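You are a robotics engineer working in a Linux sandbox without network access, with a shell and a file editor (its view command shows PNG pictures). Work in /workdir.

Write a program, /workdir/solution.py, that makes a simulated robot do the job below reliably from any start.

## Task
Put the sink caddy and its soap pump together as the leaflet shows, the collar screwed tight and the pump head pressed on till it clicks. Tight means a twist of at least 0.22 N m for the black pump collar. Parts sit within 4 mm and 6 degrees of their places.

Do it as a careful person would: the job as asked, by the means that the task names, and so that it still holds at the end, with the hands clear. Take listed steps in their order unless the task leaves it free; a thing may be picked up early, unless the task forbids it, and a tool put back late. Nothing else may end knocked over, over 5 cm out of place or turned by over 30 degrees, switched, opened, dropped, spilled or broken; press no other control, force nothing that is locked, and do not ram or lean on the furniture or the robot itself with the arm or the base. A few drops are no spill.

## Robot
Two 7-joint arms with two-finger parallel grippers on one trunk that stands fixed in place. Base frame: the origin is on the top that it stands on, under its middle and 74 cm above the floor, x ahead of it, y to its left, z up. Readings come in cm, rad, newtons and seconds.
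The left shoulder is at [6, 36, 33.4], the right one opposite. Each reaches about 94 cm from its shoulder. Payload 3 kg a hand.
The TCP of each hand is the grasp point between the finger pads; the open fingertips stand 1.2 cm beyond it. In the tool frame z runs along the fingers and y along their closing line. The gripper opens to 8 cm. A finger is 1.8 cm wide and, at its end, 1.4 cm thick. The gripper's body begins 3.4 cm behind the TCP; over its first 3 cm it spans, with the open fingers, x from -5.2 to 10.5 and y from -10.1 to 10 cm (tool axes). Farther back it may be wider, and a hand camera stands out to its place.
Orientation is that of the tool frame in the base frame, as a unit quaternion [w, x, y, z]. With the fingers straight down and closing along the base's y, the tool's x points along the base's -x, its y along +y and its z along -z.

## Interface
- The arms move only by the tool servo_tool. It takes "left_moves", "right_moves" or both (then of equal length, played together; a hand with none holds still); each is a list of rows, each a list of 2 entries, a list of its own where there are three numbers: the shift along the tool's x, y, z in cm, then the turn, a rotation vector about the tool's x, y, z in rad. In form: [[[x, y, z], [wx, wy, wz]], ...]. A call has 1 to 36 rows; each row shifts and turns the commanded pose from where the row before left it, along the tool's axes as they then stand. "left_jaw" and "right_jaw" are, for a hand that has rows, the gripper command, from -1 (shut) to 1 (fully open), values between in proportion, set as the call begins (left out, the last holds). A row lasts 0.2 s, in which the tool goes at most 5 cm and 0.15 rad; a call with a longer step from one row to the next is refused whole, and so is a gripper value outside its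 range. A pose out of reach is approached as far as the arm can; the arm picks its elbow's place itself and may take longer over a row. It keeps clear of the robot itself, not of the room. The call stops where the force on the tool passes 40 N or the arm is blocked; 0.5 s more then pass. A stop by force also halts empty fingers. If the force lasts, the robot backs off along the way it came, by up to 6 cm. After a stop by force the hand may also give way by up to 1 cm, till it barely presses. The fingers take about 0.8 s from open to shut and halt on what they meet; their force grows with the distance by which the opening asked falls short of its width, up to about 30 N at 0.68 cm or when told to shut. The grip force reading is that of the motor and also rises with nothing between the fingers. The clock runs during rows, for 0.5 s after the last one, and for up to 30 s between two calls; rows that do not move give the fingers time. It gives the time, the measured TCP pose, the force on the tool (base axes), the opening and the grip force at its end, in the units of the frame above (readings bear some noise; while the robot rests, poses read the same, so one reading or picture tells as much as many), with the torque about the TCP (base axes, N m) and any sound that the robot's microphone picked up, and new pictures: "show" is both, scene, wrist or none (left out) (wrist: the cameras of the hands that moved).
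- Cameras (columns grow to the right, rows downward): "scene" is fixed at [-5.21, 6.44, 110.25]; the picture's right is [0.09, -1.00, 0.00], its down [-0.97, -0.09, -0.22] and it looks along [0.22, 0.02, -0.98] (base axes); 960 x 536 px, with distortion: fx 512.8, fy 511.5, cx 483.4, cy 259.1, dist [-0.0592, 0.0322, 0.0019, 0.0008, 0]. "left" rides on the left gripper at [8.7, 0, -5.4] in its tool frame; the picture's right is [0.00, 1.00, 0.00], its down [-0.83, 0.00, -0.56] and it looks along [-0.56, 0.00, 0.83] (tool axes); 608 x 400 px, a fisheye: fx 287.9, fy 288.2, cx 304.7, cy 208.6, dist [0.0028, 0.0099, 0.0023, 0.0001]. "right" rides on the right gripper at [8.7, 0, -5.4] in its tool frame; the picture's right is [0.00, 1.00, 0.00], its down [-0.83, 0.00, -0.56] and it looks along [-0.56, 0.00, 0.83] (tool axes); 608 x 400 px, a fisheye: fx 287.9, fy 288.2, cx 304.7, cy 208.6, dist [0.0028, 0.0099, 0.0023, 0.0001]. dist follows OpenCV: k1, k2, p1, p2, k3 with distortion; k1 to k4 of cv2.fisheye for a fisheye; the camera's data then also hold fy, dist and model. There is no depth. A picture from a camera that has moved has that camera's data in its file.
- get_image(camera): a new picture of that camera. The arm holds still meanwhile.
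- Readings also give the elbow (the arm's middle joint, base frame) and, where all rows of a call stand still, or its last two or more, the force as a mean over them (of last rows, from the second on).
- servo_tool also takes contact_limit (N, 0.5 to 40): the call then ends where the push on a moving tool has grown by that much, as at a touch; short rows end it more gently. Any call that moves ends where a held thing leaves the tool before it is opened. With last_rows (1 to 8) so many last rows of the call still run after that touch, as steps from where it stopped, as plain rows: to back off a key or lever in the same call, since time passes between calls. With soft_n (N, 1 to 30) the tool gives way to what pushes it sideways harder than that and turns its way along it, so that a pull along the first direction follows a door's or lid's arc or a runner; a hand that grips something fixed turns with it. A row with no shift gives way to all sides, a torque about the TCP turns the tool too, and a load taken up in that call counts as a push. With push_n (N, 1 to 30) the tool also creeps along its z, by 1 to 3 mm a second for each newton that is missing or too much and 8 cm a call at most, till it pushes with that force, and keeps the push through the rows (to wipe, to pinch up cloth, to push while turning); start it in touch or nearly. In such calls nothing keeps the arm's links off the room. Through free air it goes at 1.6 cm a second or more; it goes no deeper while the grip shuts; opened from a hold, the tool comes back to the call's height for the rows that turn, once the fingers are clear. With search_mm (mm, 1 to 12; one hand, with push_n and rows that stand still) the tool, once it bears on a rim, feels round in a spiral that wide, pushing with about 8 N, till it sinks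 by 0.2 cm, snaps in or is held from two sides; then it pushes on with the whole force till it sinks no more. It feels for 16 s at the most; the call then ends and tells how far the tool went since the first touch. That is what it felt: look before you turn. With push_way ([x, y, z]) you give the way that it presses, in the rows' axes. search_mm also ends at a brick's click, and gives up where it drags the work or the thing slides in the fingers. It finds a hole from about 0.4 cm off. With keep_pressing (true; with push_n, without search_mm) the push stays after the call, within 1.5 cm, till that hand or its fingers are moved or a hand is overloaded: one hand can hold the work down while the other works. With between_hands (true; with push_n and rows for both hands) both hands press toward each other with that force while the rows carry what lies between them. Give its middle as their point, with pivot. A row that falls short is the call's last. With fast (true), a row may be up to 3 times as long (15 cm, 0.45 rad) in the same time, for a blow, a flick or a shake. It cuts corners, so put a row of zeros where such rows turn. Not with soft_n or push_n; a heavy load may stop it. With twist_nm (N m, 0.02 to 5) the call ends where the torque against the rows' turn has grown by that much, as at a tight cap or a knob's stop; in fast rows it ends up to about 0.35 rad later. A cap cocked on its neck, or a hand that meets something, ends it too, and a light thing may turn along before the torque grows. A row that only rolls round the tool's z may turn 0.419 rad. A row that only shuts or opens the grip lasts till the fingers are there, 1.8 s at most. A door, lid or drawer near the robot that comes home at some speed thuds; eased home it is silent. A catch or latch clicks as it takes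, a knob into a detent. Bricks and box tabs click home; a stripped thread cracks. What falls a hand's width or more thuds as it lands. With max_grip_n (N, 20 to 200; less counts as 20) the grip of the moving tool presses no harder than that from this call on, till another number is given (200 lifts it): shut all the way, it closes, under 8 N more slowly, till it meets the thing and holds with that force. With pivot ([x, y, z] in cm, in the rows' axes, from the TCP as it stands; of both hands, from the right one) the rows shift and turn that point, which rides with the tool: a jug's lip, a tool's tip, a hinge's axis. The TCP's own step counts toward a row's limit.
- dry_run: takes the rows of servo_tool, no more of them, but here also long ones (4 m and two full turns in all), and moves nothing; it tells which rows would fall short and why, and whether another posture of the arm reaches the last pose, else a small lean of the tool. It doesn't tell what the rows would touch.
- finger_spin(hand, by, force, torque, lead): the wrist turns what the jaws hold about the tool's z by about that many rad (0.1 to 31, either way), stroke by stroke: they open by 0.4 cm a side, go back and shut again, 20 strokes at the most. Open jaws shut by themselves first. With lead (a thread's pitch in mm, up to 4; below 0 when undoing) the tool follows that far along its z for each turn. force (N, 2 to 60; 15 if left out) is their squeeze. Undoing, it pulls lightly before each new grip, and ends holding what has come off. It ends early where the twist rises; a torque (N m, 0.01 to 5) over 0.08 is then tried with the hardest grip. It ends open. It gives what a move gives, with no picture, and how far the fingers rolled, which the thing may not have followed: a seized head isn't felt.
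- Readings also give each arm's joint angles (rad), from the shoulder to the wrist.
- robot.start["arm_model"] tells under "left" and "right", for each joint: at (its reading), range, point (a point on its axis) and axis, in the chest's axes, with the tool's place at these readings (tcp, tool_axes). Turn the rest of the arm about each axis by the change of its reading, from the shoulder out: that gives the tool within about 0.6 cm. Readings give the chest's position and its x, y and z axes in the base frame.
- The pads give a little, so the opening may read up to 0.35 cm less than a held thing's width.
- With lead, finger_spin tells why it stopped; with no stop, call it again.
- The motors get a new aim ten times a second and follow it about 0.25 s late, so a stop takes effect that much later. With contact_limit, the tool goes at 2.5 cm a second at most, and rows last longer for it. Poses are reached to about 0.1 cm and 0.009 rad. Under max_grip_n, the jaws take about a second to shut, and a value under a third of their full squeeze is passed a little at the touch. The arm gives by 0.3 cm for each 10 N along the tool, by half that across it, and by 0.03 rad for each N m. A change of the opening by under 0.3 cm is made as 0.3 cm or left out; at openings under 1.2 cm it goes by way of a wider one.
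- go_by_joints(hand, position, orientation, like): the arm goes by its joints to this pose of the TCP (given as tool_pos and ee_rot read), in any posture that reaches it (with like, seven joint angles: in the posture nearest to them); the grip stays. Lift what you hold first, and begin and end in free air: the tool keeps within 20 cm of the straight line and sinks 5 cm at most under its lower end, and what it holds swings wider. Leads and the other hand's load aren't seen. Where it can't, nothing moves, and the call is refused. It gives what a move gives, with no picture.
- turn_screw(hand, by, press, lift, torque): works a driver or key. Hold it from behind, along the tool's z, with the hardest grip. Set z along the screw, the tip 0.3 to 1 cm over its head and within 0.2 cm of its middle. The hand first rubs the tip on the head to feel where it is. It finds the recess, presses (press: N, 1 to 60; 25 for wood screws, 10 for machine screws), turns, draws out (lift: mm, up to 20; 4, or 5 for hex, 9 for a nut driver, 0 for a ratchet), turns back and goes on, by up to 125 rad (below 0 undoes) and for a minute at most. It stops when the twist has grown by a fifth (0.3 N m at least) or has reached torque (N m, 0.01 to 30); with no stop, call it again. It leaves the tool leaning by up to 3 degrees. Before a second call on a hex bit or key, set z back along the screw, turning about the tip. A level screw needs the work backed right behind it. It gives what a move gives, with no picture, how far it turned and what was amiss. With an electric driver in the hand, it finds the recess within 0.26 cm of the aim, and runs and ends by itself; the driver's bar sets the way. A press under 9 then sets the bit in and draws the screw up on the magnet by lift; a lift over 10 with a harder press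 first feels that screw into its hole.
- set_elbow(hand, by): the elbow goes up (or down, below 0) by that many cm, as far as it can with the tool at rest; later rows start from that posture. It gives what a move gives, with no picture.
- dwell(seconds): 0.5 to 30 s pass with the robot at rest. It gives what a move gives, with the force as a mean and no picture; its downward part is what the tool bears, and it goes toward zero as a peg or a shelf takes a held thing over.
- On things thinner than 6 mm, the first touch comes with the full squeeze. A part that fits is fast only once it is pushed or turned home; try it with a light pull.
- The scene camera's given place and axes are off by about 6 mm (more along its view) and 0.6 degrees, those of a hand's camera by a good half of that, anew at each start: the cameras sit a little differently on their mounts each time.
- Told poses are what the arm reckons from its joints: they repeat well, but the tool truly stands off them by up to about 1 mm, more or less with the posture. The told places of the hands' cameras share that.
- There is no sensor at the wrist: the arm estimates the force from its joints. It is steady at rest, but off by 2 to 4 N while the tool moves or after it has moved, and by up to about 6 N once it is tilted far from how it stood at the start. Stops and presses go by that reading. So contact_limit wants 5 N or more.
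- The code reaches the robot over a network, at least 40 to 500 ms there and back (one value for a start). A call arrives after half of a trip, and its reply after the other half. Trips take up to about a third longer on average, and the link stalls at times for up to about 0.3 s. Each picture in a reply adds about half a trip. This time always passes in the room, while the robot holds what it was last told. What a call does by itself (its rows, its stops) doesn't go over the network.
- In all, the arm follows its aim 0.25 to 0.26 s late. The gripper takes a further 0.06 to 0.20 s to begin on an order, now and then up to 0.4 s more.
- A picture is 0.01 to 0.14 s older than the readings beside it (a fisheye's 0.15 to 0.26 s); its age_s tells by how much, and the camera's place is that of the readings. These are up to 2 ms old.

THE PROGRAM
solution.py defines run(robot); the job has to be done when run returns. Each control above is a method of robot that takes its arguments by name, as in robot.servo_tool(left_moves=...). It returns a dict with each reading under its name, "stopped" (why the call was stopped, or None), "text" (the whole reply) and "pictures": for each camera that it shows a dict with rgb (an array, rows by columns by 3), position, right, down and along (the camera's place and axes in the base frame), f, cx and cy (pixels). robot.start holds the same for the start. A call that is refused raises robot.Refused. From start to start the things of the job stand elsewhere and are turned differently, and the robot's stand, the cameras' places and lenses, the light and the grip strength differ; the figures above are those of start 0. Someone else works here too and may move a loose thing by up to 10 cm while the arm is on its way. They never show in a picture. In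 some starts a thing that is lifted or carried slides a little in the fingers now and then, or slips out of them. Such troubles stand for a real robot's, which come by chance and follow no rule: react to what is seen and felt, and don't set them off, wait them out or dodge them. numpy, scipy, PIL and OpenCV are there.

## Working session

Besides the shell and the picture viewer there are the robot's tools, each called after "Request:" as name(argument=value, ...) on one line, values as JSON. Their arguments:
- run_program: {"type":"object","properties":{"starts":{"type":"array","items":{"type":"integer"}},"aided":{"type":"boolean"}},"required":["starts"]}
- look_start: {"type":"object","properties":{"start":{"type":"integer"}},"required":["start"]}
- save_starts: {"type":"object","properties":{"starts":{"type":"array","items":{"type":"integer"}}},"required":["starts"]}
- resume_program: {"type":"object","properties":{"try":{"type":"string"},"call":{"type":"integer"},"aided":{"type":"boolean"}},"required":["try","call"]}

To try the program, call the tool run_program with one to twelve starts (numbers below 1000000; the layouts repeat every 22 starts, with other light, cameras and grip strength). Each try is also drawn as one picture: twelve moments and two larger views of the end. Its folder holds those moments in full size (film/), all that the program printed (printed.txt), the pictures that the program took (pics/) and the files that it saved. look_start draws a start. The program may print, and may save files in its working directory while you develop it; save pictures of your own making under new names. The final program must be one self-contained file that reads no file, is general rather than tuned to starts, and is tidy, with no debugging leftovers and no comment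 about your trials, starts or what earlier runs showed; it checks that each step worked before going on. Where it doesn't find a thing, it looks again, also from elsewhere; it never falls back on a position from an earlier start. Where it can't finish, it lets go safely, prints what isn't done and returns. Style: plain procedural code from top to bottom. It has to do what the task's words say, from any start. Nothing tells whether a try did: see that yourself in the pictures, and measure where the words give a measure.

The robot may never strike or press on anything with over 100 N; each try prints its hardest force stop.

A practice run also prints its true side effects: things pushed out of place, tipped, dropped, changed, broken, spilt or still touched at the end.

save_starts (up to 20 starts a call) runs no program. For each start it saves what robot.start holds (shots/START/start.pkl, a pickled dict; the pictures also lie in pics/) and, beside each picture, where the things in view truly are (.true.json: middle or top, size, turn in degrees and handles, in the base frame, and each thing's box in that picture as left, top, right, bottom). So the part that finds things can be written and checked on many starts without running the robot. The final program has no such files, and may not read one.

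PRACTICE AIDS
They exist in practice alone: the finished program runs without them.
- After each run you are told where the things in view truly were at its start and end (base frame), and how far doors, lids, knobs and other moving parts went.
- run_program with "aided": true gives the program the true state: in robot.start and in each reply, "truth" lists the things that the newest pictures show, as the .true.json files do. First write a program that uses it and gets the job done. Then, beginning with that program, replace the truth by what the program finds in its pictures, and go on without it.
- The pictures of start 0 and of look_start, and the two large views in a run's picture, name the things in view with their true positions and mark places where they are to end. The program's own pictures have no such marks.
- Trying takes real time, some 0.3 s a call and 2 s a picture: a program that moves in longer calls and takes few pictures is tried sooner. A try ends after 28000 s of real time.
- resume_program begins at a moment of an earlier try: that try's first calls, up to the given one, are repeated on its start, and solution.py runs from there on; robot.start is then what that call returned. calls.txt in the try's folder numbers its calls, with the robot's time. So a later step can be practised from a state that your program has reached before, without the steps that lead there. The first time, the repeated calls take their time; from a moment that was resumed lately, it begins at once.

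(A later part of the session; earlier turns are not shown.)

View /tmp/a.png

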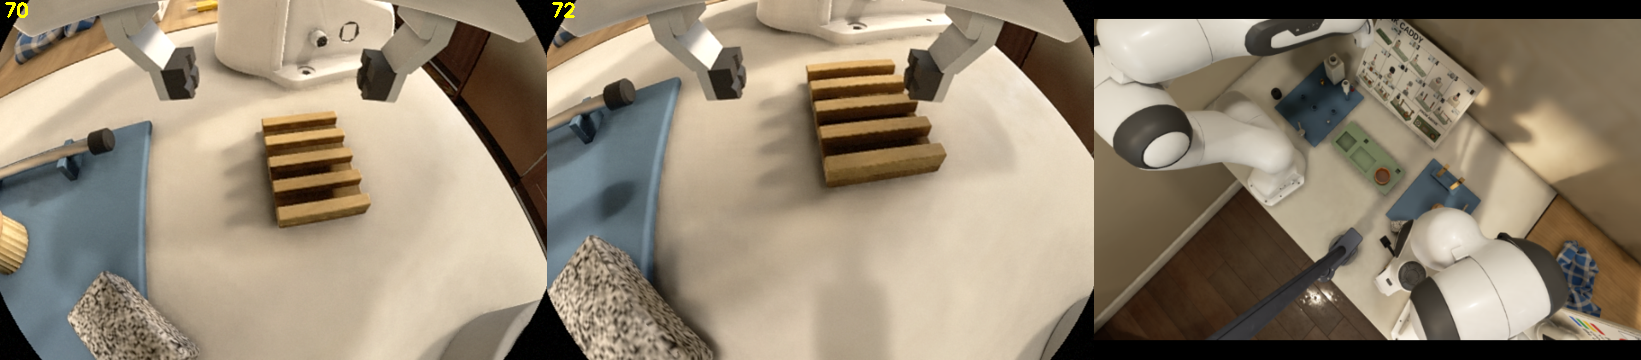

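```bash
cd /workdir; wc -l src/*.py dev/*.py; cat src/10_geometry.py src/20_shapes.py
```

```text
    74 src/10_geometry.py
    83 src/20_shapes.py
    91 src/22_models.py
   119 src/30_camera.py
   161 src/35_fit.py
   255 src/40_see.py
   202 src/50_arm.py
   189 src/60_motion.py
    71 src/65_watch.py
   133 src/70_plan.py
   111 src/80_handle.py
    49 dev/base.py
     8 dev/build.py
    55 dev/collect.py
    51 dev/data.py
    43 dev/exp1.py
    50 dev/exp2.py
    14 dev/exp3.py
   168 dev/exp4.py
    26 dev/exp5.py
    28 dev/exp6.py
    22 dev/fake.py
   101 dev/harness.py
     5 dev/lib.py
    75 dev/measure.py
    22 dev/parts.py
    15 dev/sheet.py
    29 dev/sv.py
    15 dev/wv.py
  2265 total
from types import SimpleNamespace as Record

import cv2
import numpy as np
from scipy.sparse.csgraph import dijkstra
from scipy.spatial import cKDTree
from scipy.spatial.distance import cdist
from scipy.spatial.transform import Rotation

HANDS = ('left', 'right')
OTHER = {'left': 'right', 'right': 'left'}
X, Y, Z = np.eye(3)
DEG = np.pi / 180
world = Record()


class Trouble(Exception):
    """A step did not work out."""


# ---------------------------------------------------------------- poses (4 x 4, cm and rad)

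def unit(v):
    return v / (np.linalg.norm(v, axis=-1, keepdims=True) + 1e-12)


def shift(*xyz):
    pose = np.eye(4)
    pose[:3, 3] = np.ravel(xyz)
    return pose


def turn(vector):
    pose = np.eye(4)
    pose[:3, :3] = cv2.Rodrigues(np.asarray(vector, float))[0]
    return pose


def turn_about(point, vector):
    return shift(point) @ turn(vector) @ shift(-np.asarray(point, float))


def turn_of(pose):
    return Rotation.from_matrix(pose[..., :3, :3]).as_rotvec()


def angle_between(a, b):
    return np.arccos(np.clip(np.sum(unit(a) * unit(b), axis=-1), -1, 1))


def turn_between(a, b):
    """The shortest turn that takes direction a to direction b."""
    return unit(np.cross(a, b)) * angle_between(a, b)


def inverse(pose):
    return np.linalg.inv(pose)


def moved(pose, points):
    return np.asarray(points, float) @ pose[:3, :3].T + pose[:3, 3]


def blend(a, b, part):
    pose = a @ turn(turn_of(inverse(a) @ b) * part)
    pose[:3, 3] = a[:3, 3] + (b[:3, 3] - a[:3, 3]) * part
    return pose


def fingers_down(yaw=0.0, pitch=0.0):
    """Tool axes; with no yaw the camera is on the robot's side, and pitch swings the fingers away from it."""
    return turn(Z * yaw) @ turn(Y * (np.pi - pitch))


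# ---------------------------------------------------------------- shapes of the things

def pieces(length, step):
    return np.maximum(1, np.ceil(length / step)).astype(int)


def skin(rings, colour, step, closed=True):
    """A surface through rings of points: its triangles, and samples of its edges and faces."""
    rings = np.asarray(rings, float)
    rings, ahead = (rings, np.roll(rings, -1, axis=1)) if closed else (rings[:, :-1], rings[:, 1:])
    a, b, c, d = rings[:-1], ahead[:-1], ahead[1:], rings[1:]
    normal = unit(np.cross(c - a, d - b))
    start, end, one, two = (np.concatenate([u.reshape(-1, 3), v.reshape(-1, 3)]) for u, v in (
        (a[1:], a), (b[1:], d), (normal[:-1], np.roll(normal, 1, axis=1)), (normal[1:], normal)))
    length = np.linalg.norm(end - start, axis=1)
    count = pieces(length, step) * ((length > 1e-6) & (angle_between(one, two) > DEG))
    edge = np.repeat(np.arange(len(count)), count)
    along = (np.arange(len(edge)) - np.repeat(np.cumsum(count) - count, count) + 0.5)[:, None]
    span = (end - start)[edge] / count[edge, None]
    faces = []
    for p, q, r, s, n in zip(*(v.reshape(-1, 3) for v in (a, b, c, d, normal))):
        across = pieces(max(np.linalg.norm(q - p), np.linalg.norm(r - s)), step * 1.5)
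        up = pieces(np.linalg.norm(s - p), step * 1.5)
        u, v = (g.reshape(-1, 1) for g in np.meshgrid((np.arange(across) + 0.5) / across, (np.arange(up) + 0.5) / up))
        spot = (p + (q - p) * u) * (1 - v) + (s + (r - s) * u) * v
        area = np.linalg.norm(np.cross(r - p, s - q)) / 2 / len(spot)
        faces.append(np.hstack([spot, np.tile([*n, area, COLOURS.index(colour)], (len(spot), 1))]))
    triangles = np.concatenate([np.stack(t, axis=2).reshape(-1, 3, 3) for t in ((a, b, c), (a, c, d))])
    size = np.linalg.norm(np.cross(triangles[:, 1] - triangles[:, 0], triangles[:, 2] - triangles[:, 0]), axis=1)
    return Record(triangles=triangles[size > 1e-8], faces=np.concatenate(faces),
                  edges=np.stack([start[edge] + span * along, span, one[edge], two[edge]], axis=1))


def lathe(profile, colour, step, at=np.eye(4)):
    """A round body from (radius, height) pairs that run out, up and in again."""
    sides = 32 if step < 0.35 else 16
    angle = (np.arange(sides) + 0.5) * 2 * np.pi / sides
    rings = [np.stack([r * np.cos(angle), r * np.sin(angle), np.full(sides, z)], axis=1) for r, z in profile]
    return skin(moved(at, rings), colour, step)


def prism(levels, colour, step, at=np.eye(4)):
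    """A body from (half length, half width, corner radius, height) levels."""
    rings = []
    for x, y, r, z in levels:
        arc = np.linspace(0, np.pi / 2, 4) if any(level[2] for level in levels) else [0.0]
        rings.append([[sx * (x - r) + r * np.cos(k * np.pi / 2 + t), sy * (y - r) + r * np.sin(k * np.pi / 2 + t), z]
                      for k, (sx, sy) in enumerate(((1, 1), (-1, 1), (-1, -1), (1, -1))) for t in arc])
    return skin(moved(at, rings), colour, step)


def block(x, y, low, high, colour, step, at=np.eye(4)):
    return prism([(0, 0, 0, low), (x, y, 0, low), (x, y, 0, high), (0, 0, 0, high)], colour, step, at)


def pebble(x, y, high, radius, colour, step):
    """A block with rounded edges."""
    arc = [(radius * (1 - np.sin(a)), radius * (1 - np.cos(a))) for a in np.linspace(0.02, np.pi / 2, 4)]
    levels = [(inset, rise) for inset, rise in arc] + [(inset, high - rise) for inset, rise in arc[::-1]]
    return prism([(0, 0, 0, 0)] + [(x - inset, y - inset, radius - inset, z) for inset, z in levels] + [(0, 0, 0, high)], colour, step)


def lid(x, y, z, holes, colour, step):
    """A level face, without edges, that leaves out the holes (middle x, middle y, half length, half width)."""
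    cuts = [np.unique([-half, half] + [hole[k] + side * hole[k + 2] for hole in holes for side in (-1, 1)]) for k, half in enumerate((x, y))]
    strips = []
    for near, far in zip(cuts[1], cuts[1][1:]):
        ends = sorted([-x, x] + [hole[0] + side * hole[2] for hole in holes for side in (-1, 1) if abs((near + far) / 2 - hole[1]) < hole[3]])
        strips += [skin([[[a, near, z], [b, near, z]], [[a, far, z], [b, far, z]]], colour, step, False) for a, b in zip(ends[::2], ends[1::2])]
    return strips


def joined(*parts):
    shape = Record(**{key: np.concatenate([getattr(p, key) for p in parts]) for key in ('triangles', 'faces', 'edges')})
    shape.sharp = angle_between(shape.edges[:, 2], shape.edges[:, 3]) > 40 * DEG
    points = np.concatenate([shape.triangles.reshape(-1, 3), shape.edges[:, 0], shape.faces[:, :3]])
    shape.cloud = points[np.unique(np.round(points / 0.25), axis=0, return_index=True)[1]]
    shape.middle = (points.min(axis=0) + points.max(axis=0)) / 2
    shape.weight = np.average(shape.faces[:, :3], axis=0, weights=shape.faces[:, 6])
    shape.radius = np.linalg.norm(points - shape.middle, axis=1).max()
    return shape
```

```bash
cd /workdir; cat src/22_models.py src/30_camera.py
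```

```text
COLOURS = ('pale', 'blue', 'green', 'orange', 'wood', 'gold', 'red', 'black', 'steel', 'glint', 'stone')
BOARD_TOP, BASE_TOP = 0.8, 2.4
D = dict(yr0=0.9, yr2=1.09, yz2=11.625, ball=0.656, qi=0.604, qr=0.712, q0=0.052, q1=2.115, kh2=2.179, kr2=1.612, hh2=2.123, hr2=1.105,
         hz1=1.752, hl1=4.357, hz3=1.594, ow=0.692, oh=12.949, rr0=0.304, rz=0.119, rt=20.141, gw=2.796, gl=4.009, gh=1.314, sy=3.627,
         w0=2.196, w6=1.9, wz6=4.0, w7=1.603, wz7=5.521, ew=1.902, el=3.11, eh=2.574, er=0.379, Px=13.734, Py=11.434, ax=8.531,
         ay=-7.186, ar=0.765, ax1=1.003, ay1=-6.967, ar1=1.138, az1=1.511, ax2=-2.984, ay2=-0.473, ar2=1.131, az2=1.568, ax3=-2.964, ay3=6.2,
         ar3=0.75, az3=2.098, tx=1.68, ty=5.492, tcx=9.457, tcy=3.02, vx=0.385, vy=1.371, vz=2.813, vcy=-8.053, vx1=4.955, vx2=-7.066,
         by=9.802, bx=-1.413, bh=2.885, bz=0.731, gx=-1.815, gy=0.777, ghx=2.924, ghy=4.126, gz=1.877, cx=-1.804, cy=-8.819, cr=2.895,
         cz=0.974, sx=3.813, sy1=4.507, sy2=-11.521, sh=0.73, sz=0.333, Bx=5.679, By=14.0, Bz=2.4, bw=2.805, bt=10.005, bc=0.494,
         nr=1.472, ni=1.131, nz=11.578, tr=0.365, tz=6.535, yr=1.09, fz0=10.55, fz1=10.824, fr=1.5, yi=0.744, yz=11.774, pr=0.718,
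         pz=0.894, ps=0.455, ph=4.281, kr=1.896, kh=2.783, ki=0.5, hr=1.311, hh=2.333, hsr=0.348, hz=1.72, hl=4.02, hl2=4.704,
         hz2=1.12, oz=11.607, orr=0.567, rr=0.47, rl=18.524, rk=0.849, ur=2.833, ui=2.467, uh=3.992, uf=0.383, sw=0.396, sp=0.586,
         w1=2.133, wz1=2.824, w2=2.333, wz2=3.674, w3=1.313, wz3=4.491, w4=1.674, wz4=6.502, w5=1.315, wz5=7.112)


def make_shape(name, step):
    """The thing's shape, sampled about every step cm; it stands on z = 0."""
    d = Record(**D)
    if name == 'base':
        holes = [(d.bx, d.by, d.bh, d.bh, d.bz), (d.gx, d.gy, d.ghx, d.ghy, d.gz),
                 (d.sx, d.sy1, d.sh, d.sh, d.sz), (d.sx, d.sy2, d.sh, d.sh, d.sz)]
        hollows = [prism([(x + 0.01, y + 0.01, 0, d.Bz), (x, y, 0, d.Bz), (x, y, 0, floor), (0, 0, 0, floor)], 'green', step, shift(cx, cy, 0))
                   for cx, cy, x, y, floor in holes]
        return joined(prism([(0, 0, 0, 0), (d.Bx, d.By, 0, 0), (d.Bx, d.By, 0, d.Bz), (d.Bx - 0.01, d.By - 0.01, 0, d.Bz)], 'green', step),
                      lathe([(d.cr * 1.42, d.Bz), (d.cr, d.Bz), (d.cr, d.cz), (0, d.cz)], 'green', step, shift(d.cx, d.cy, 0)), *hollows,
                      *lid(d.Bx, d.By, d.Bz, holes + [(d.cx, d.cy, d.cr, d.cr)], 'green', step))
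    if name == 'bottle':
        return joined(pebble(d.bw, d.bw, d.bt, d.bc, 'pale', step),
                      lathe([(d.nr, d.bt), (d.nr, d.nz), (d.ni, d.nz), (d.ni, d.bt)], 'pale', step))
    if name == 'barrel':
        return joined(lathe([(0, 0), (d.tr, 0), (d.tr, d.tz), (d.yr0, d.tz), (d.yr, d.tz + 0.2), (d.yr, d.fz0), (d.fr, d.fz0), (d.fr, d.fz1), (d.yr2, d.fz1),
                             (d.yr2, d.yz), (d.yi + 0.1, d.yz), (d.yi, d.yz2), (d.yi, 7)], 'pale', step))
    if name == 'ball':
        return joined(lathe([(d.ball * np.sin(a), 0.7 - d.ball * np.cos(a)) for a in np.linspace(0, np.pi, 13 if step < 0.35 else 7)], 'glint', step))
    if name == 'spring':
        return joined(lathe([(d.qi, 0.1), (d.qr, d.q0), (d.qr, d.q1), (d.qi, d.q1), (d.qi, 0.1)], 'gold', step))
    if name == 'plunger':
        return joined(lathe([(0, 0), (d.pr, 0), (d.pr, d.pz), (0, d.pz)], 'red', step),
                      lathe([(d.ps, d.pz), (d.ps, d.ph), (0, d.ph)], 'steel', step))
    if name == 'collar':
        return joined(lathe([(1.5, 2), (1.5, 0), (d.kr, 0), (d.kr, d.kh2), (d.kr2, d.kh), (d.ki, d.kh), (d.ki, 2)], 'black', step))
    if name == 'head':
        return joined(lathe([(0, 0), (d.hr, 0), (d.hr, d.hh2), (d.hr2, d.hh), (0, d.hh)], 'steel', step),
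                      pipe([[-d.hr, 0, d.hz], [-d.hl, 0, d.hz1], [-d.hl1, 0, d.hz3], [-d.hl2, 0, d.hz2]], d.hsr, 'steel', step))
    if name == 'post':
        return joined(block(d.ow, d.ow, 0, d.oh, 'wood', step),
                      lathe([(0.69, 0.71), (d.orr, 0.71), (d.orr, -0.71), (0.69, -0.71)], 'wood', step, shift(0, 0, d.oz) @ turn(X * np.pi / 2)))
    if name == 'rail':
        return joined(lathe([(0, 0), (d.rr0, 0), (d.rr, d.rz), (d.rr, d.rl)], 'steel', step),
                      lathe([(0, d.rl), (d.rk, d.rl), (d.rk, d.rt - 0.15), (d.rk - 0.15, d.rt), (0, d.rt)], 'black', step))
    if name == 'cup':
        return joined(lathe([(0, 0), (d.ur, 0), (d.ur, d.uh), (d.ui, d.uh), (d.ui, d.uf), (0, d.uf)], 'orange', step))
    if name == 'grid':
        return joined(block(d.gw, d.gl, 0, d.sp, 'wood', step),
                      *[block(d.gw, d.sw, d.sp, d.gh, 'wood', step, shift(0, y, 0)) for y in np.linspace(-d.sy, d.sy, 5)])
    if name == 'brush':
        return joined(lathe([(0, 0), (d.w0, 0), (d.w1, d.wz1), (d.w2, d.wz1), (d.w2, d.wz2), (d.w6, d.wz6), (d.w3, d.wz3), (d.w7, d.wz7), (d.w4, d.wz4), (d.w5, d.wz5), (0, d.wz5)], 'wood', step))
    if name == 'stone':
        return joined(pebble(d.ew, d.el, d.eh, d.er, 'stone', step))
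    if name in ('pump board', 'caddy board'):
        plate = block(d.Px, d.Py, 0, BOARD_TOP, 'blue', step)
        plate.triangles = plate.triangles[:0]
    if name == 'pump board':
        return joined(plate, *[lathe([(r, BOARD_TOP), (r, z), (r - 0.3, z), (r - 0.3, BOARD_TOP)], 'blue', step, shift(x, y, 0))
                               for x, y, r, z in ((d.ax, d.ay, d.ar, 5), (d.ax1, d.ay1, d.ar1, d.az1), (d.ax2, d.ay2, d.ar2, d.az2), (d.ax3, d.ay3, d.ar3, d.az3))])
    if name == 'caddy board':
        return joined(plate, block(d.tx, d.ty, BOARD_TOP, 2.8, 'blue', step, shift(d.tcx, d.tcy, 0)),
                      *[block(d.vx, d.vy, BOARD_TOP, d.vz, 'blue', step, shift(x, d.vcy, 0)) for x in (d.vx1, d.vx2)])
    if name == 'leaflet':
        return joined(block(0.2, 21, 0, 32.7, 'pale', step, turn(Y * 0.63)))


def pipe(path, radius, colour, step):
    """A round bar along a path in the x-z plane, closed at its end."""
    angle = (np.arange(16 if step < 0.35 else 8) + 0.5)[:, None] * np.pi / (8 if step < 0.35 else 4)
    rings = [point + radius * (np.cos(angle) * Y + np.sin(angle) * np.cross(way, Y))
             for point, way in zip(np.array(path), unit(np.gradient(path, axis=0)))]
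    return skin(rings + [rings[0] * 0 + path[-1]], colour, step)


def make_thing(name, pose):
    kind = name.rstrip(' 12')
    if kind not in SHAPES:
        fine, rough = (0.5, 1.5) if kind in ('pump board', 'caddy board', 'leaflet') else (0.25, 0.6)
        SHAPES[kind] = make_shape(kind, fine), make_shape(kind, rough)
    return Record(name=name, kind=kind, shape=SHAPES[kind][0], rough=SHAPES[kind][1], pose=pose, hand=None)


SHAPES = {}


# ---------------------------------------------------------------- cameras

def told_camera(picture):
    pose = shift(picture['position'])
    pose[:3, :3] = Rotation.from_matrix(np.stack([picture[k] for k in ('right', 'down', 'along')], axis=1)).as_matrix()
    return pose


def make_view(picture, hand=None):
    """A picture with its lens, its edges, and how both arms stood when it was taken."""
    view = Record(image=picture['rgb'], hand=hand, told=told_camera(picture), nudge=np.eye(4),
                  fisheye=picture.get('model') == 'fisheye', dist=np.asarray(picture['dist'], float),
                  focal=np.array([picture['f'], picture['fy']]), centre=np.array([picture['cx'], picture['cy']]),
                  tools={h: tool_now(h) for h in HANDS}, boxes={h: hand_boxes(gap_now(h)) for h in HANDS},
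                  balls={h: ball_places(h, joints_now(h))[0] for h in HANDS})
    if hand:
        view.tools[hand] = view.told @ inverse(world.lenses[hand])
    smooth = cv2.GaussianBlur(view.image.astype(np.float32), (0, 0), 0.7)
    bands = smooth @ np.float32([[0.3, 0.9, 0.45], [0.5, -0.9, 0.45], [0.2, 0, -0.9]])
    light = cv2.GaussianBlur(bands[..., 0], (0, 0), 2.5)[..., None] * 0.6 + 0.25 * np.percentile(bands[..., 0], 90)
    du, dv = (cv2.Scharr(bands, -1, k, 1 - k) / 32 / light for k in (1, 0))
    view.slopes = np.stack([(du * du).sum(axis=2), (du * dv).sum(axis=2), (dv * dv).sum(axis=2)], axis=2)
    view.grain = max(0.004, np.sqrt(np.percentile((view.slopes[..., 0] + view.slopes[..., 2])[40:-40, 80:-80], 35)))
    few = smooth[::4, ::4].reshape(-1, 3)
    few = few[np.argsort(few.sum(axis=1))]
    view.white = np.median(few[int(0.78 * len(few)):int(0.96 * len(few))], axis=0) + 1
    world.whites[hand] = (world.whites[hand] + [view.white / view.white[1]])[:9]
    return view


def camera_pose(view):
    if view.hand is None:
        return view.told
    return view.tools[view.hand] @ view.nudge @ world.mounts[view.hand] @ world.lenses[view.hand]


def pixels(view, local):
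    """Where points given in the camera's own axes fall in its picture."""
    x, y, z = local[..., 0], local[..., 1], local[..., 2]
    k = view.dist.astype(local.dtype)
    if view.fisheye:
        off = np.hypot(x, y) + 1e-9
        angle = np.arctan2(off, z)
        square = np.minimum(angle * angle, 2)
        scale = angle * (1 + square * (k[0] + square * (k[1] + square * (k[2] + square * k[3])))) / off
        u, v = x * scale, y * scale
    else:
        x, y = x / np.maximum(z, 1e-3), y / np.maximum(z, 1e-3)
        square = np.minimum(x * x + y * y, 3)
        scale = 1 + square * (k[0] + square * (k[1] + square * k[4]))
        u = x * scale + 2 * k[2] * x * y + k[3] * (square + 2 * x * x)
        v = y * scale + k[2] * (square + 2 * y * y) + 2 * k[3] * x * y
    return np.stack([u, v], axis=-1) * view.focal.astype(local.dtype) + view.centre.astype(local.dtype)


def project(view, points):
    return pixels(view, moved(inverse(camera_pose(view)), points))


def in_picture(view, spots, border=3):
    height, width = view.image.shape[:2]
    u, v = spots[..., 0], spots[..., 1]
    inside = (u > border) & (u < width - 1 - border) & (v > border) & (v < height - 1 - border)
    if view.fisheye:
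        inside &= (u - view.centre[0]) ** 2 + (v - view.centre[1]) ** 2 < (view.focal[0] * 1.04) ** 2
    return inside


def ramp(values, zero, one):
    return np.clip((values - zero) / (one - zero), 0, 1)


def blur(image, width):
    return cv2.GaussianBlur(image.astype(np.float32), (0, 0), width)


def glints(light, radius):
    """From 0 to 1, how near each pixel is to a spot that is brighter than all of a ring round it."""
    smooth = blur(light, radius / 8)
    ring = cv2.circle(np.zeros((2 * radius + 1,) * 2, np.uint8), (radius, radius), radius, 1)
    return cv2.dilate(ramp(smooth - cv2.dilate(smooth, ring), 0.03, 0.2), np.ones((2 * radius - 1,) * 2, np.uint8))


def colour_map(view, colour):
    """How well each pixel agrees with one of the things' colours, from 0 to 1."""
    white = np.median(world.whites[view.hand], axis=0) * view.white[1]
    red, green, blue = np.moveaxis(np.log(blur(view.image, 0.7) / white.astype(np.float32) + 0.03), -1, 0)
    warm, leafy, light = red - blue, green - (red + blue) / 2, (red + green + blue) / 3
    tint, hue = warm + 0.15 * np.minimum(light, 0), leafy / np.maximum(warm, 0.1)
    grey = ramp(warm, -0.42, -0.2) * ramp(tint, 0.4, 0.2) * ramp(np.abs(leafy - 0.2 * np.maximum(warm, 0)), 0.12, 0.06)
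    return {'blue': lambda: ramp(warm, -0.2, -0.36),
            'green': lambda: ramp(leafy - 0.2 * warm, 0.04, 0.09) * ramp(np.abs(warm), 0.4, 0.25),
            'red': lambda: ramp(leafy, -0.08, -0.2) * ramp(hue, -0.15, -0.3),
            'orange': lambda: ramp(tint, 0.15, 0.4) * ramp(hue, 0.11, 0.04) * ramp(hue, -0.35, -0.2),
            'wood': lambda: ramp(tint, 0.15, 0.33) * ramp(hue, 0, 0.06),
            'gold': lambda: ramp(tint, 0.12, 0.35) * ramp(hue, 0.08, 0.18),
            'black': lambda: ramp(light, -0.7, -1.4) * ramp(np.abs(warm - 0.08), 0.45, 0.28),
            'stone': lambda: grey * ramp(blur(np.abs(light - blur(light, 2)), 2), 0.02, 0.07),
            'glint': lambda: np.maximum(glints(light, 4), glints(light, 8)) * blur(grey, 1.5),
            'pale': lambda: grey * ramp(light, -2.2, -1.2),
            'steel': lambda: grey}[colour]()


def stroke_map(view):
    """The picture's sharp edges as arrows that point along twice the angle of their normals."""
    uu, uv, vv = np.moveaxis(view.slopes, -1, 0)
    strength = np.sqrt(uu + vv) / view.grain
    ridge = np.maximum(strength - blur(strength, 2) - 0.4, 0)
    return np.stack([uu - vv, 2 * uv], axis=2) * (ridge / (ridge + 1) / (uu + vv + 1e-12))[..., None]


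def sample(image, spots):
    """The picture's values at places between its pixels."""
    flat = spots.reshape(-1, 2).astype(np.float32)
    padded = np.pad(flat, ((0, 512 - len(flat) % 512), (0, 0))).reshape(-1, 512, 2)
    values = cv2.remap(image, padded, None, cv2.INTER_LINEAR, borderMode=cv2.BORDER_REPLICATE)
    return values.reshape(-1, *image.shape[2:])[:len(flat)].reshape(*spots.shape[:-1], *image.shape[2:])
```

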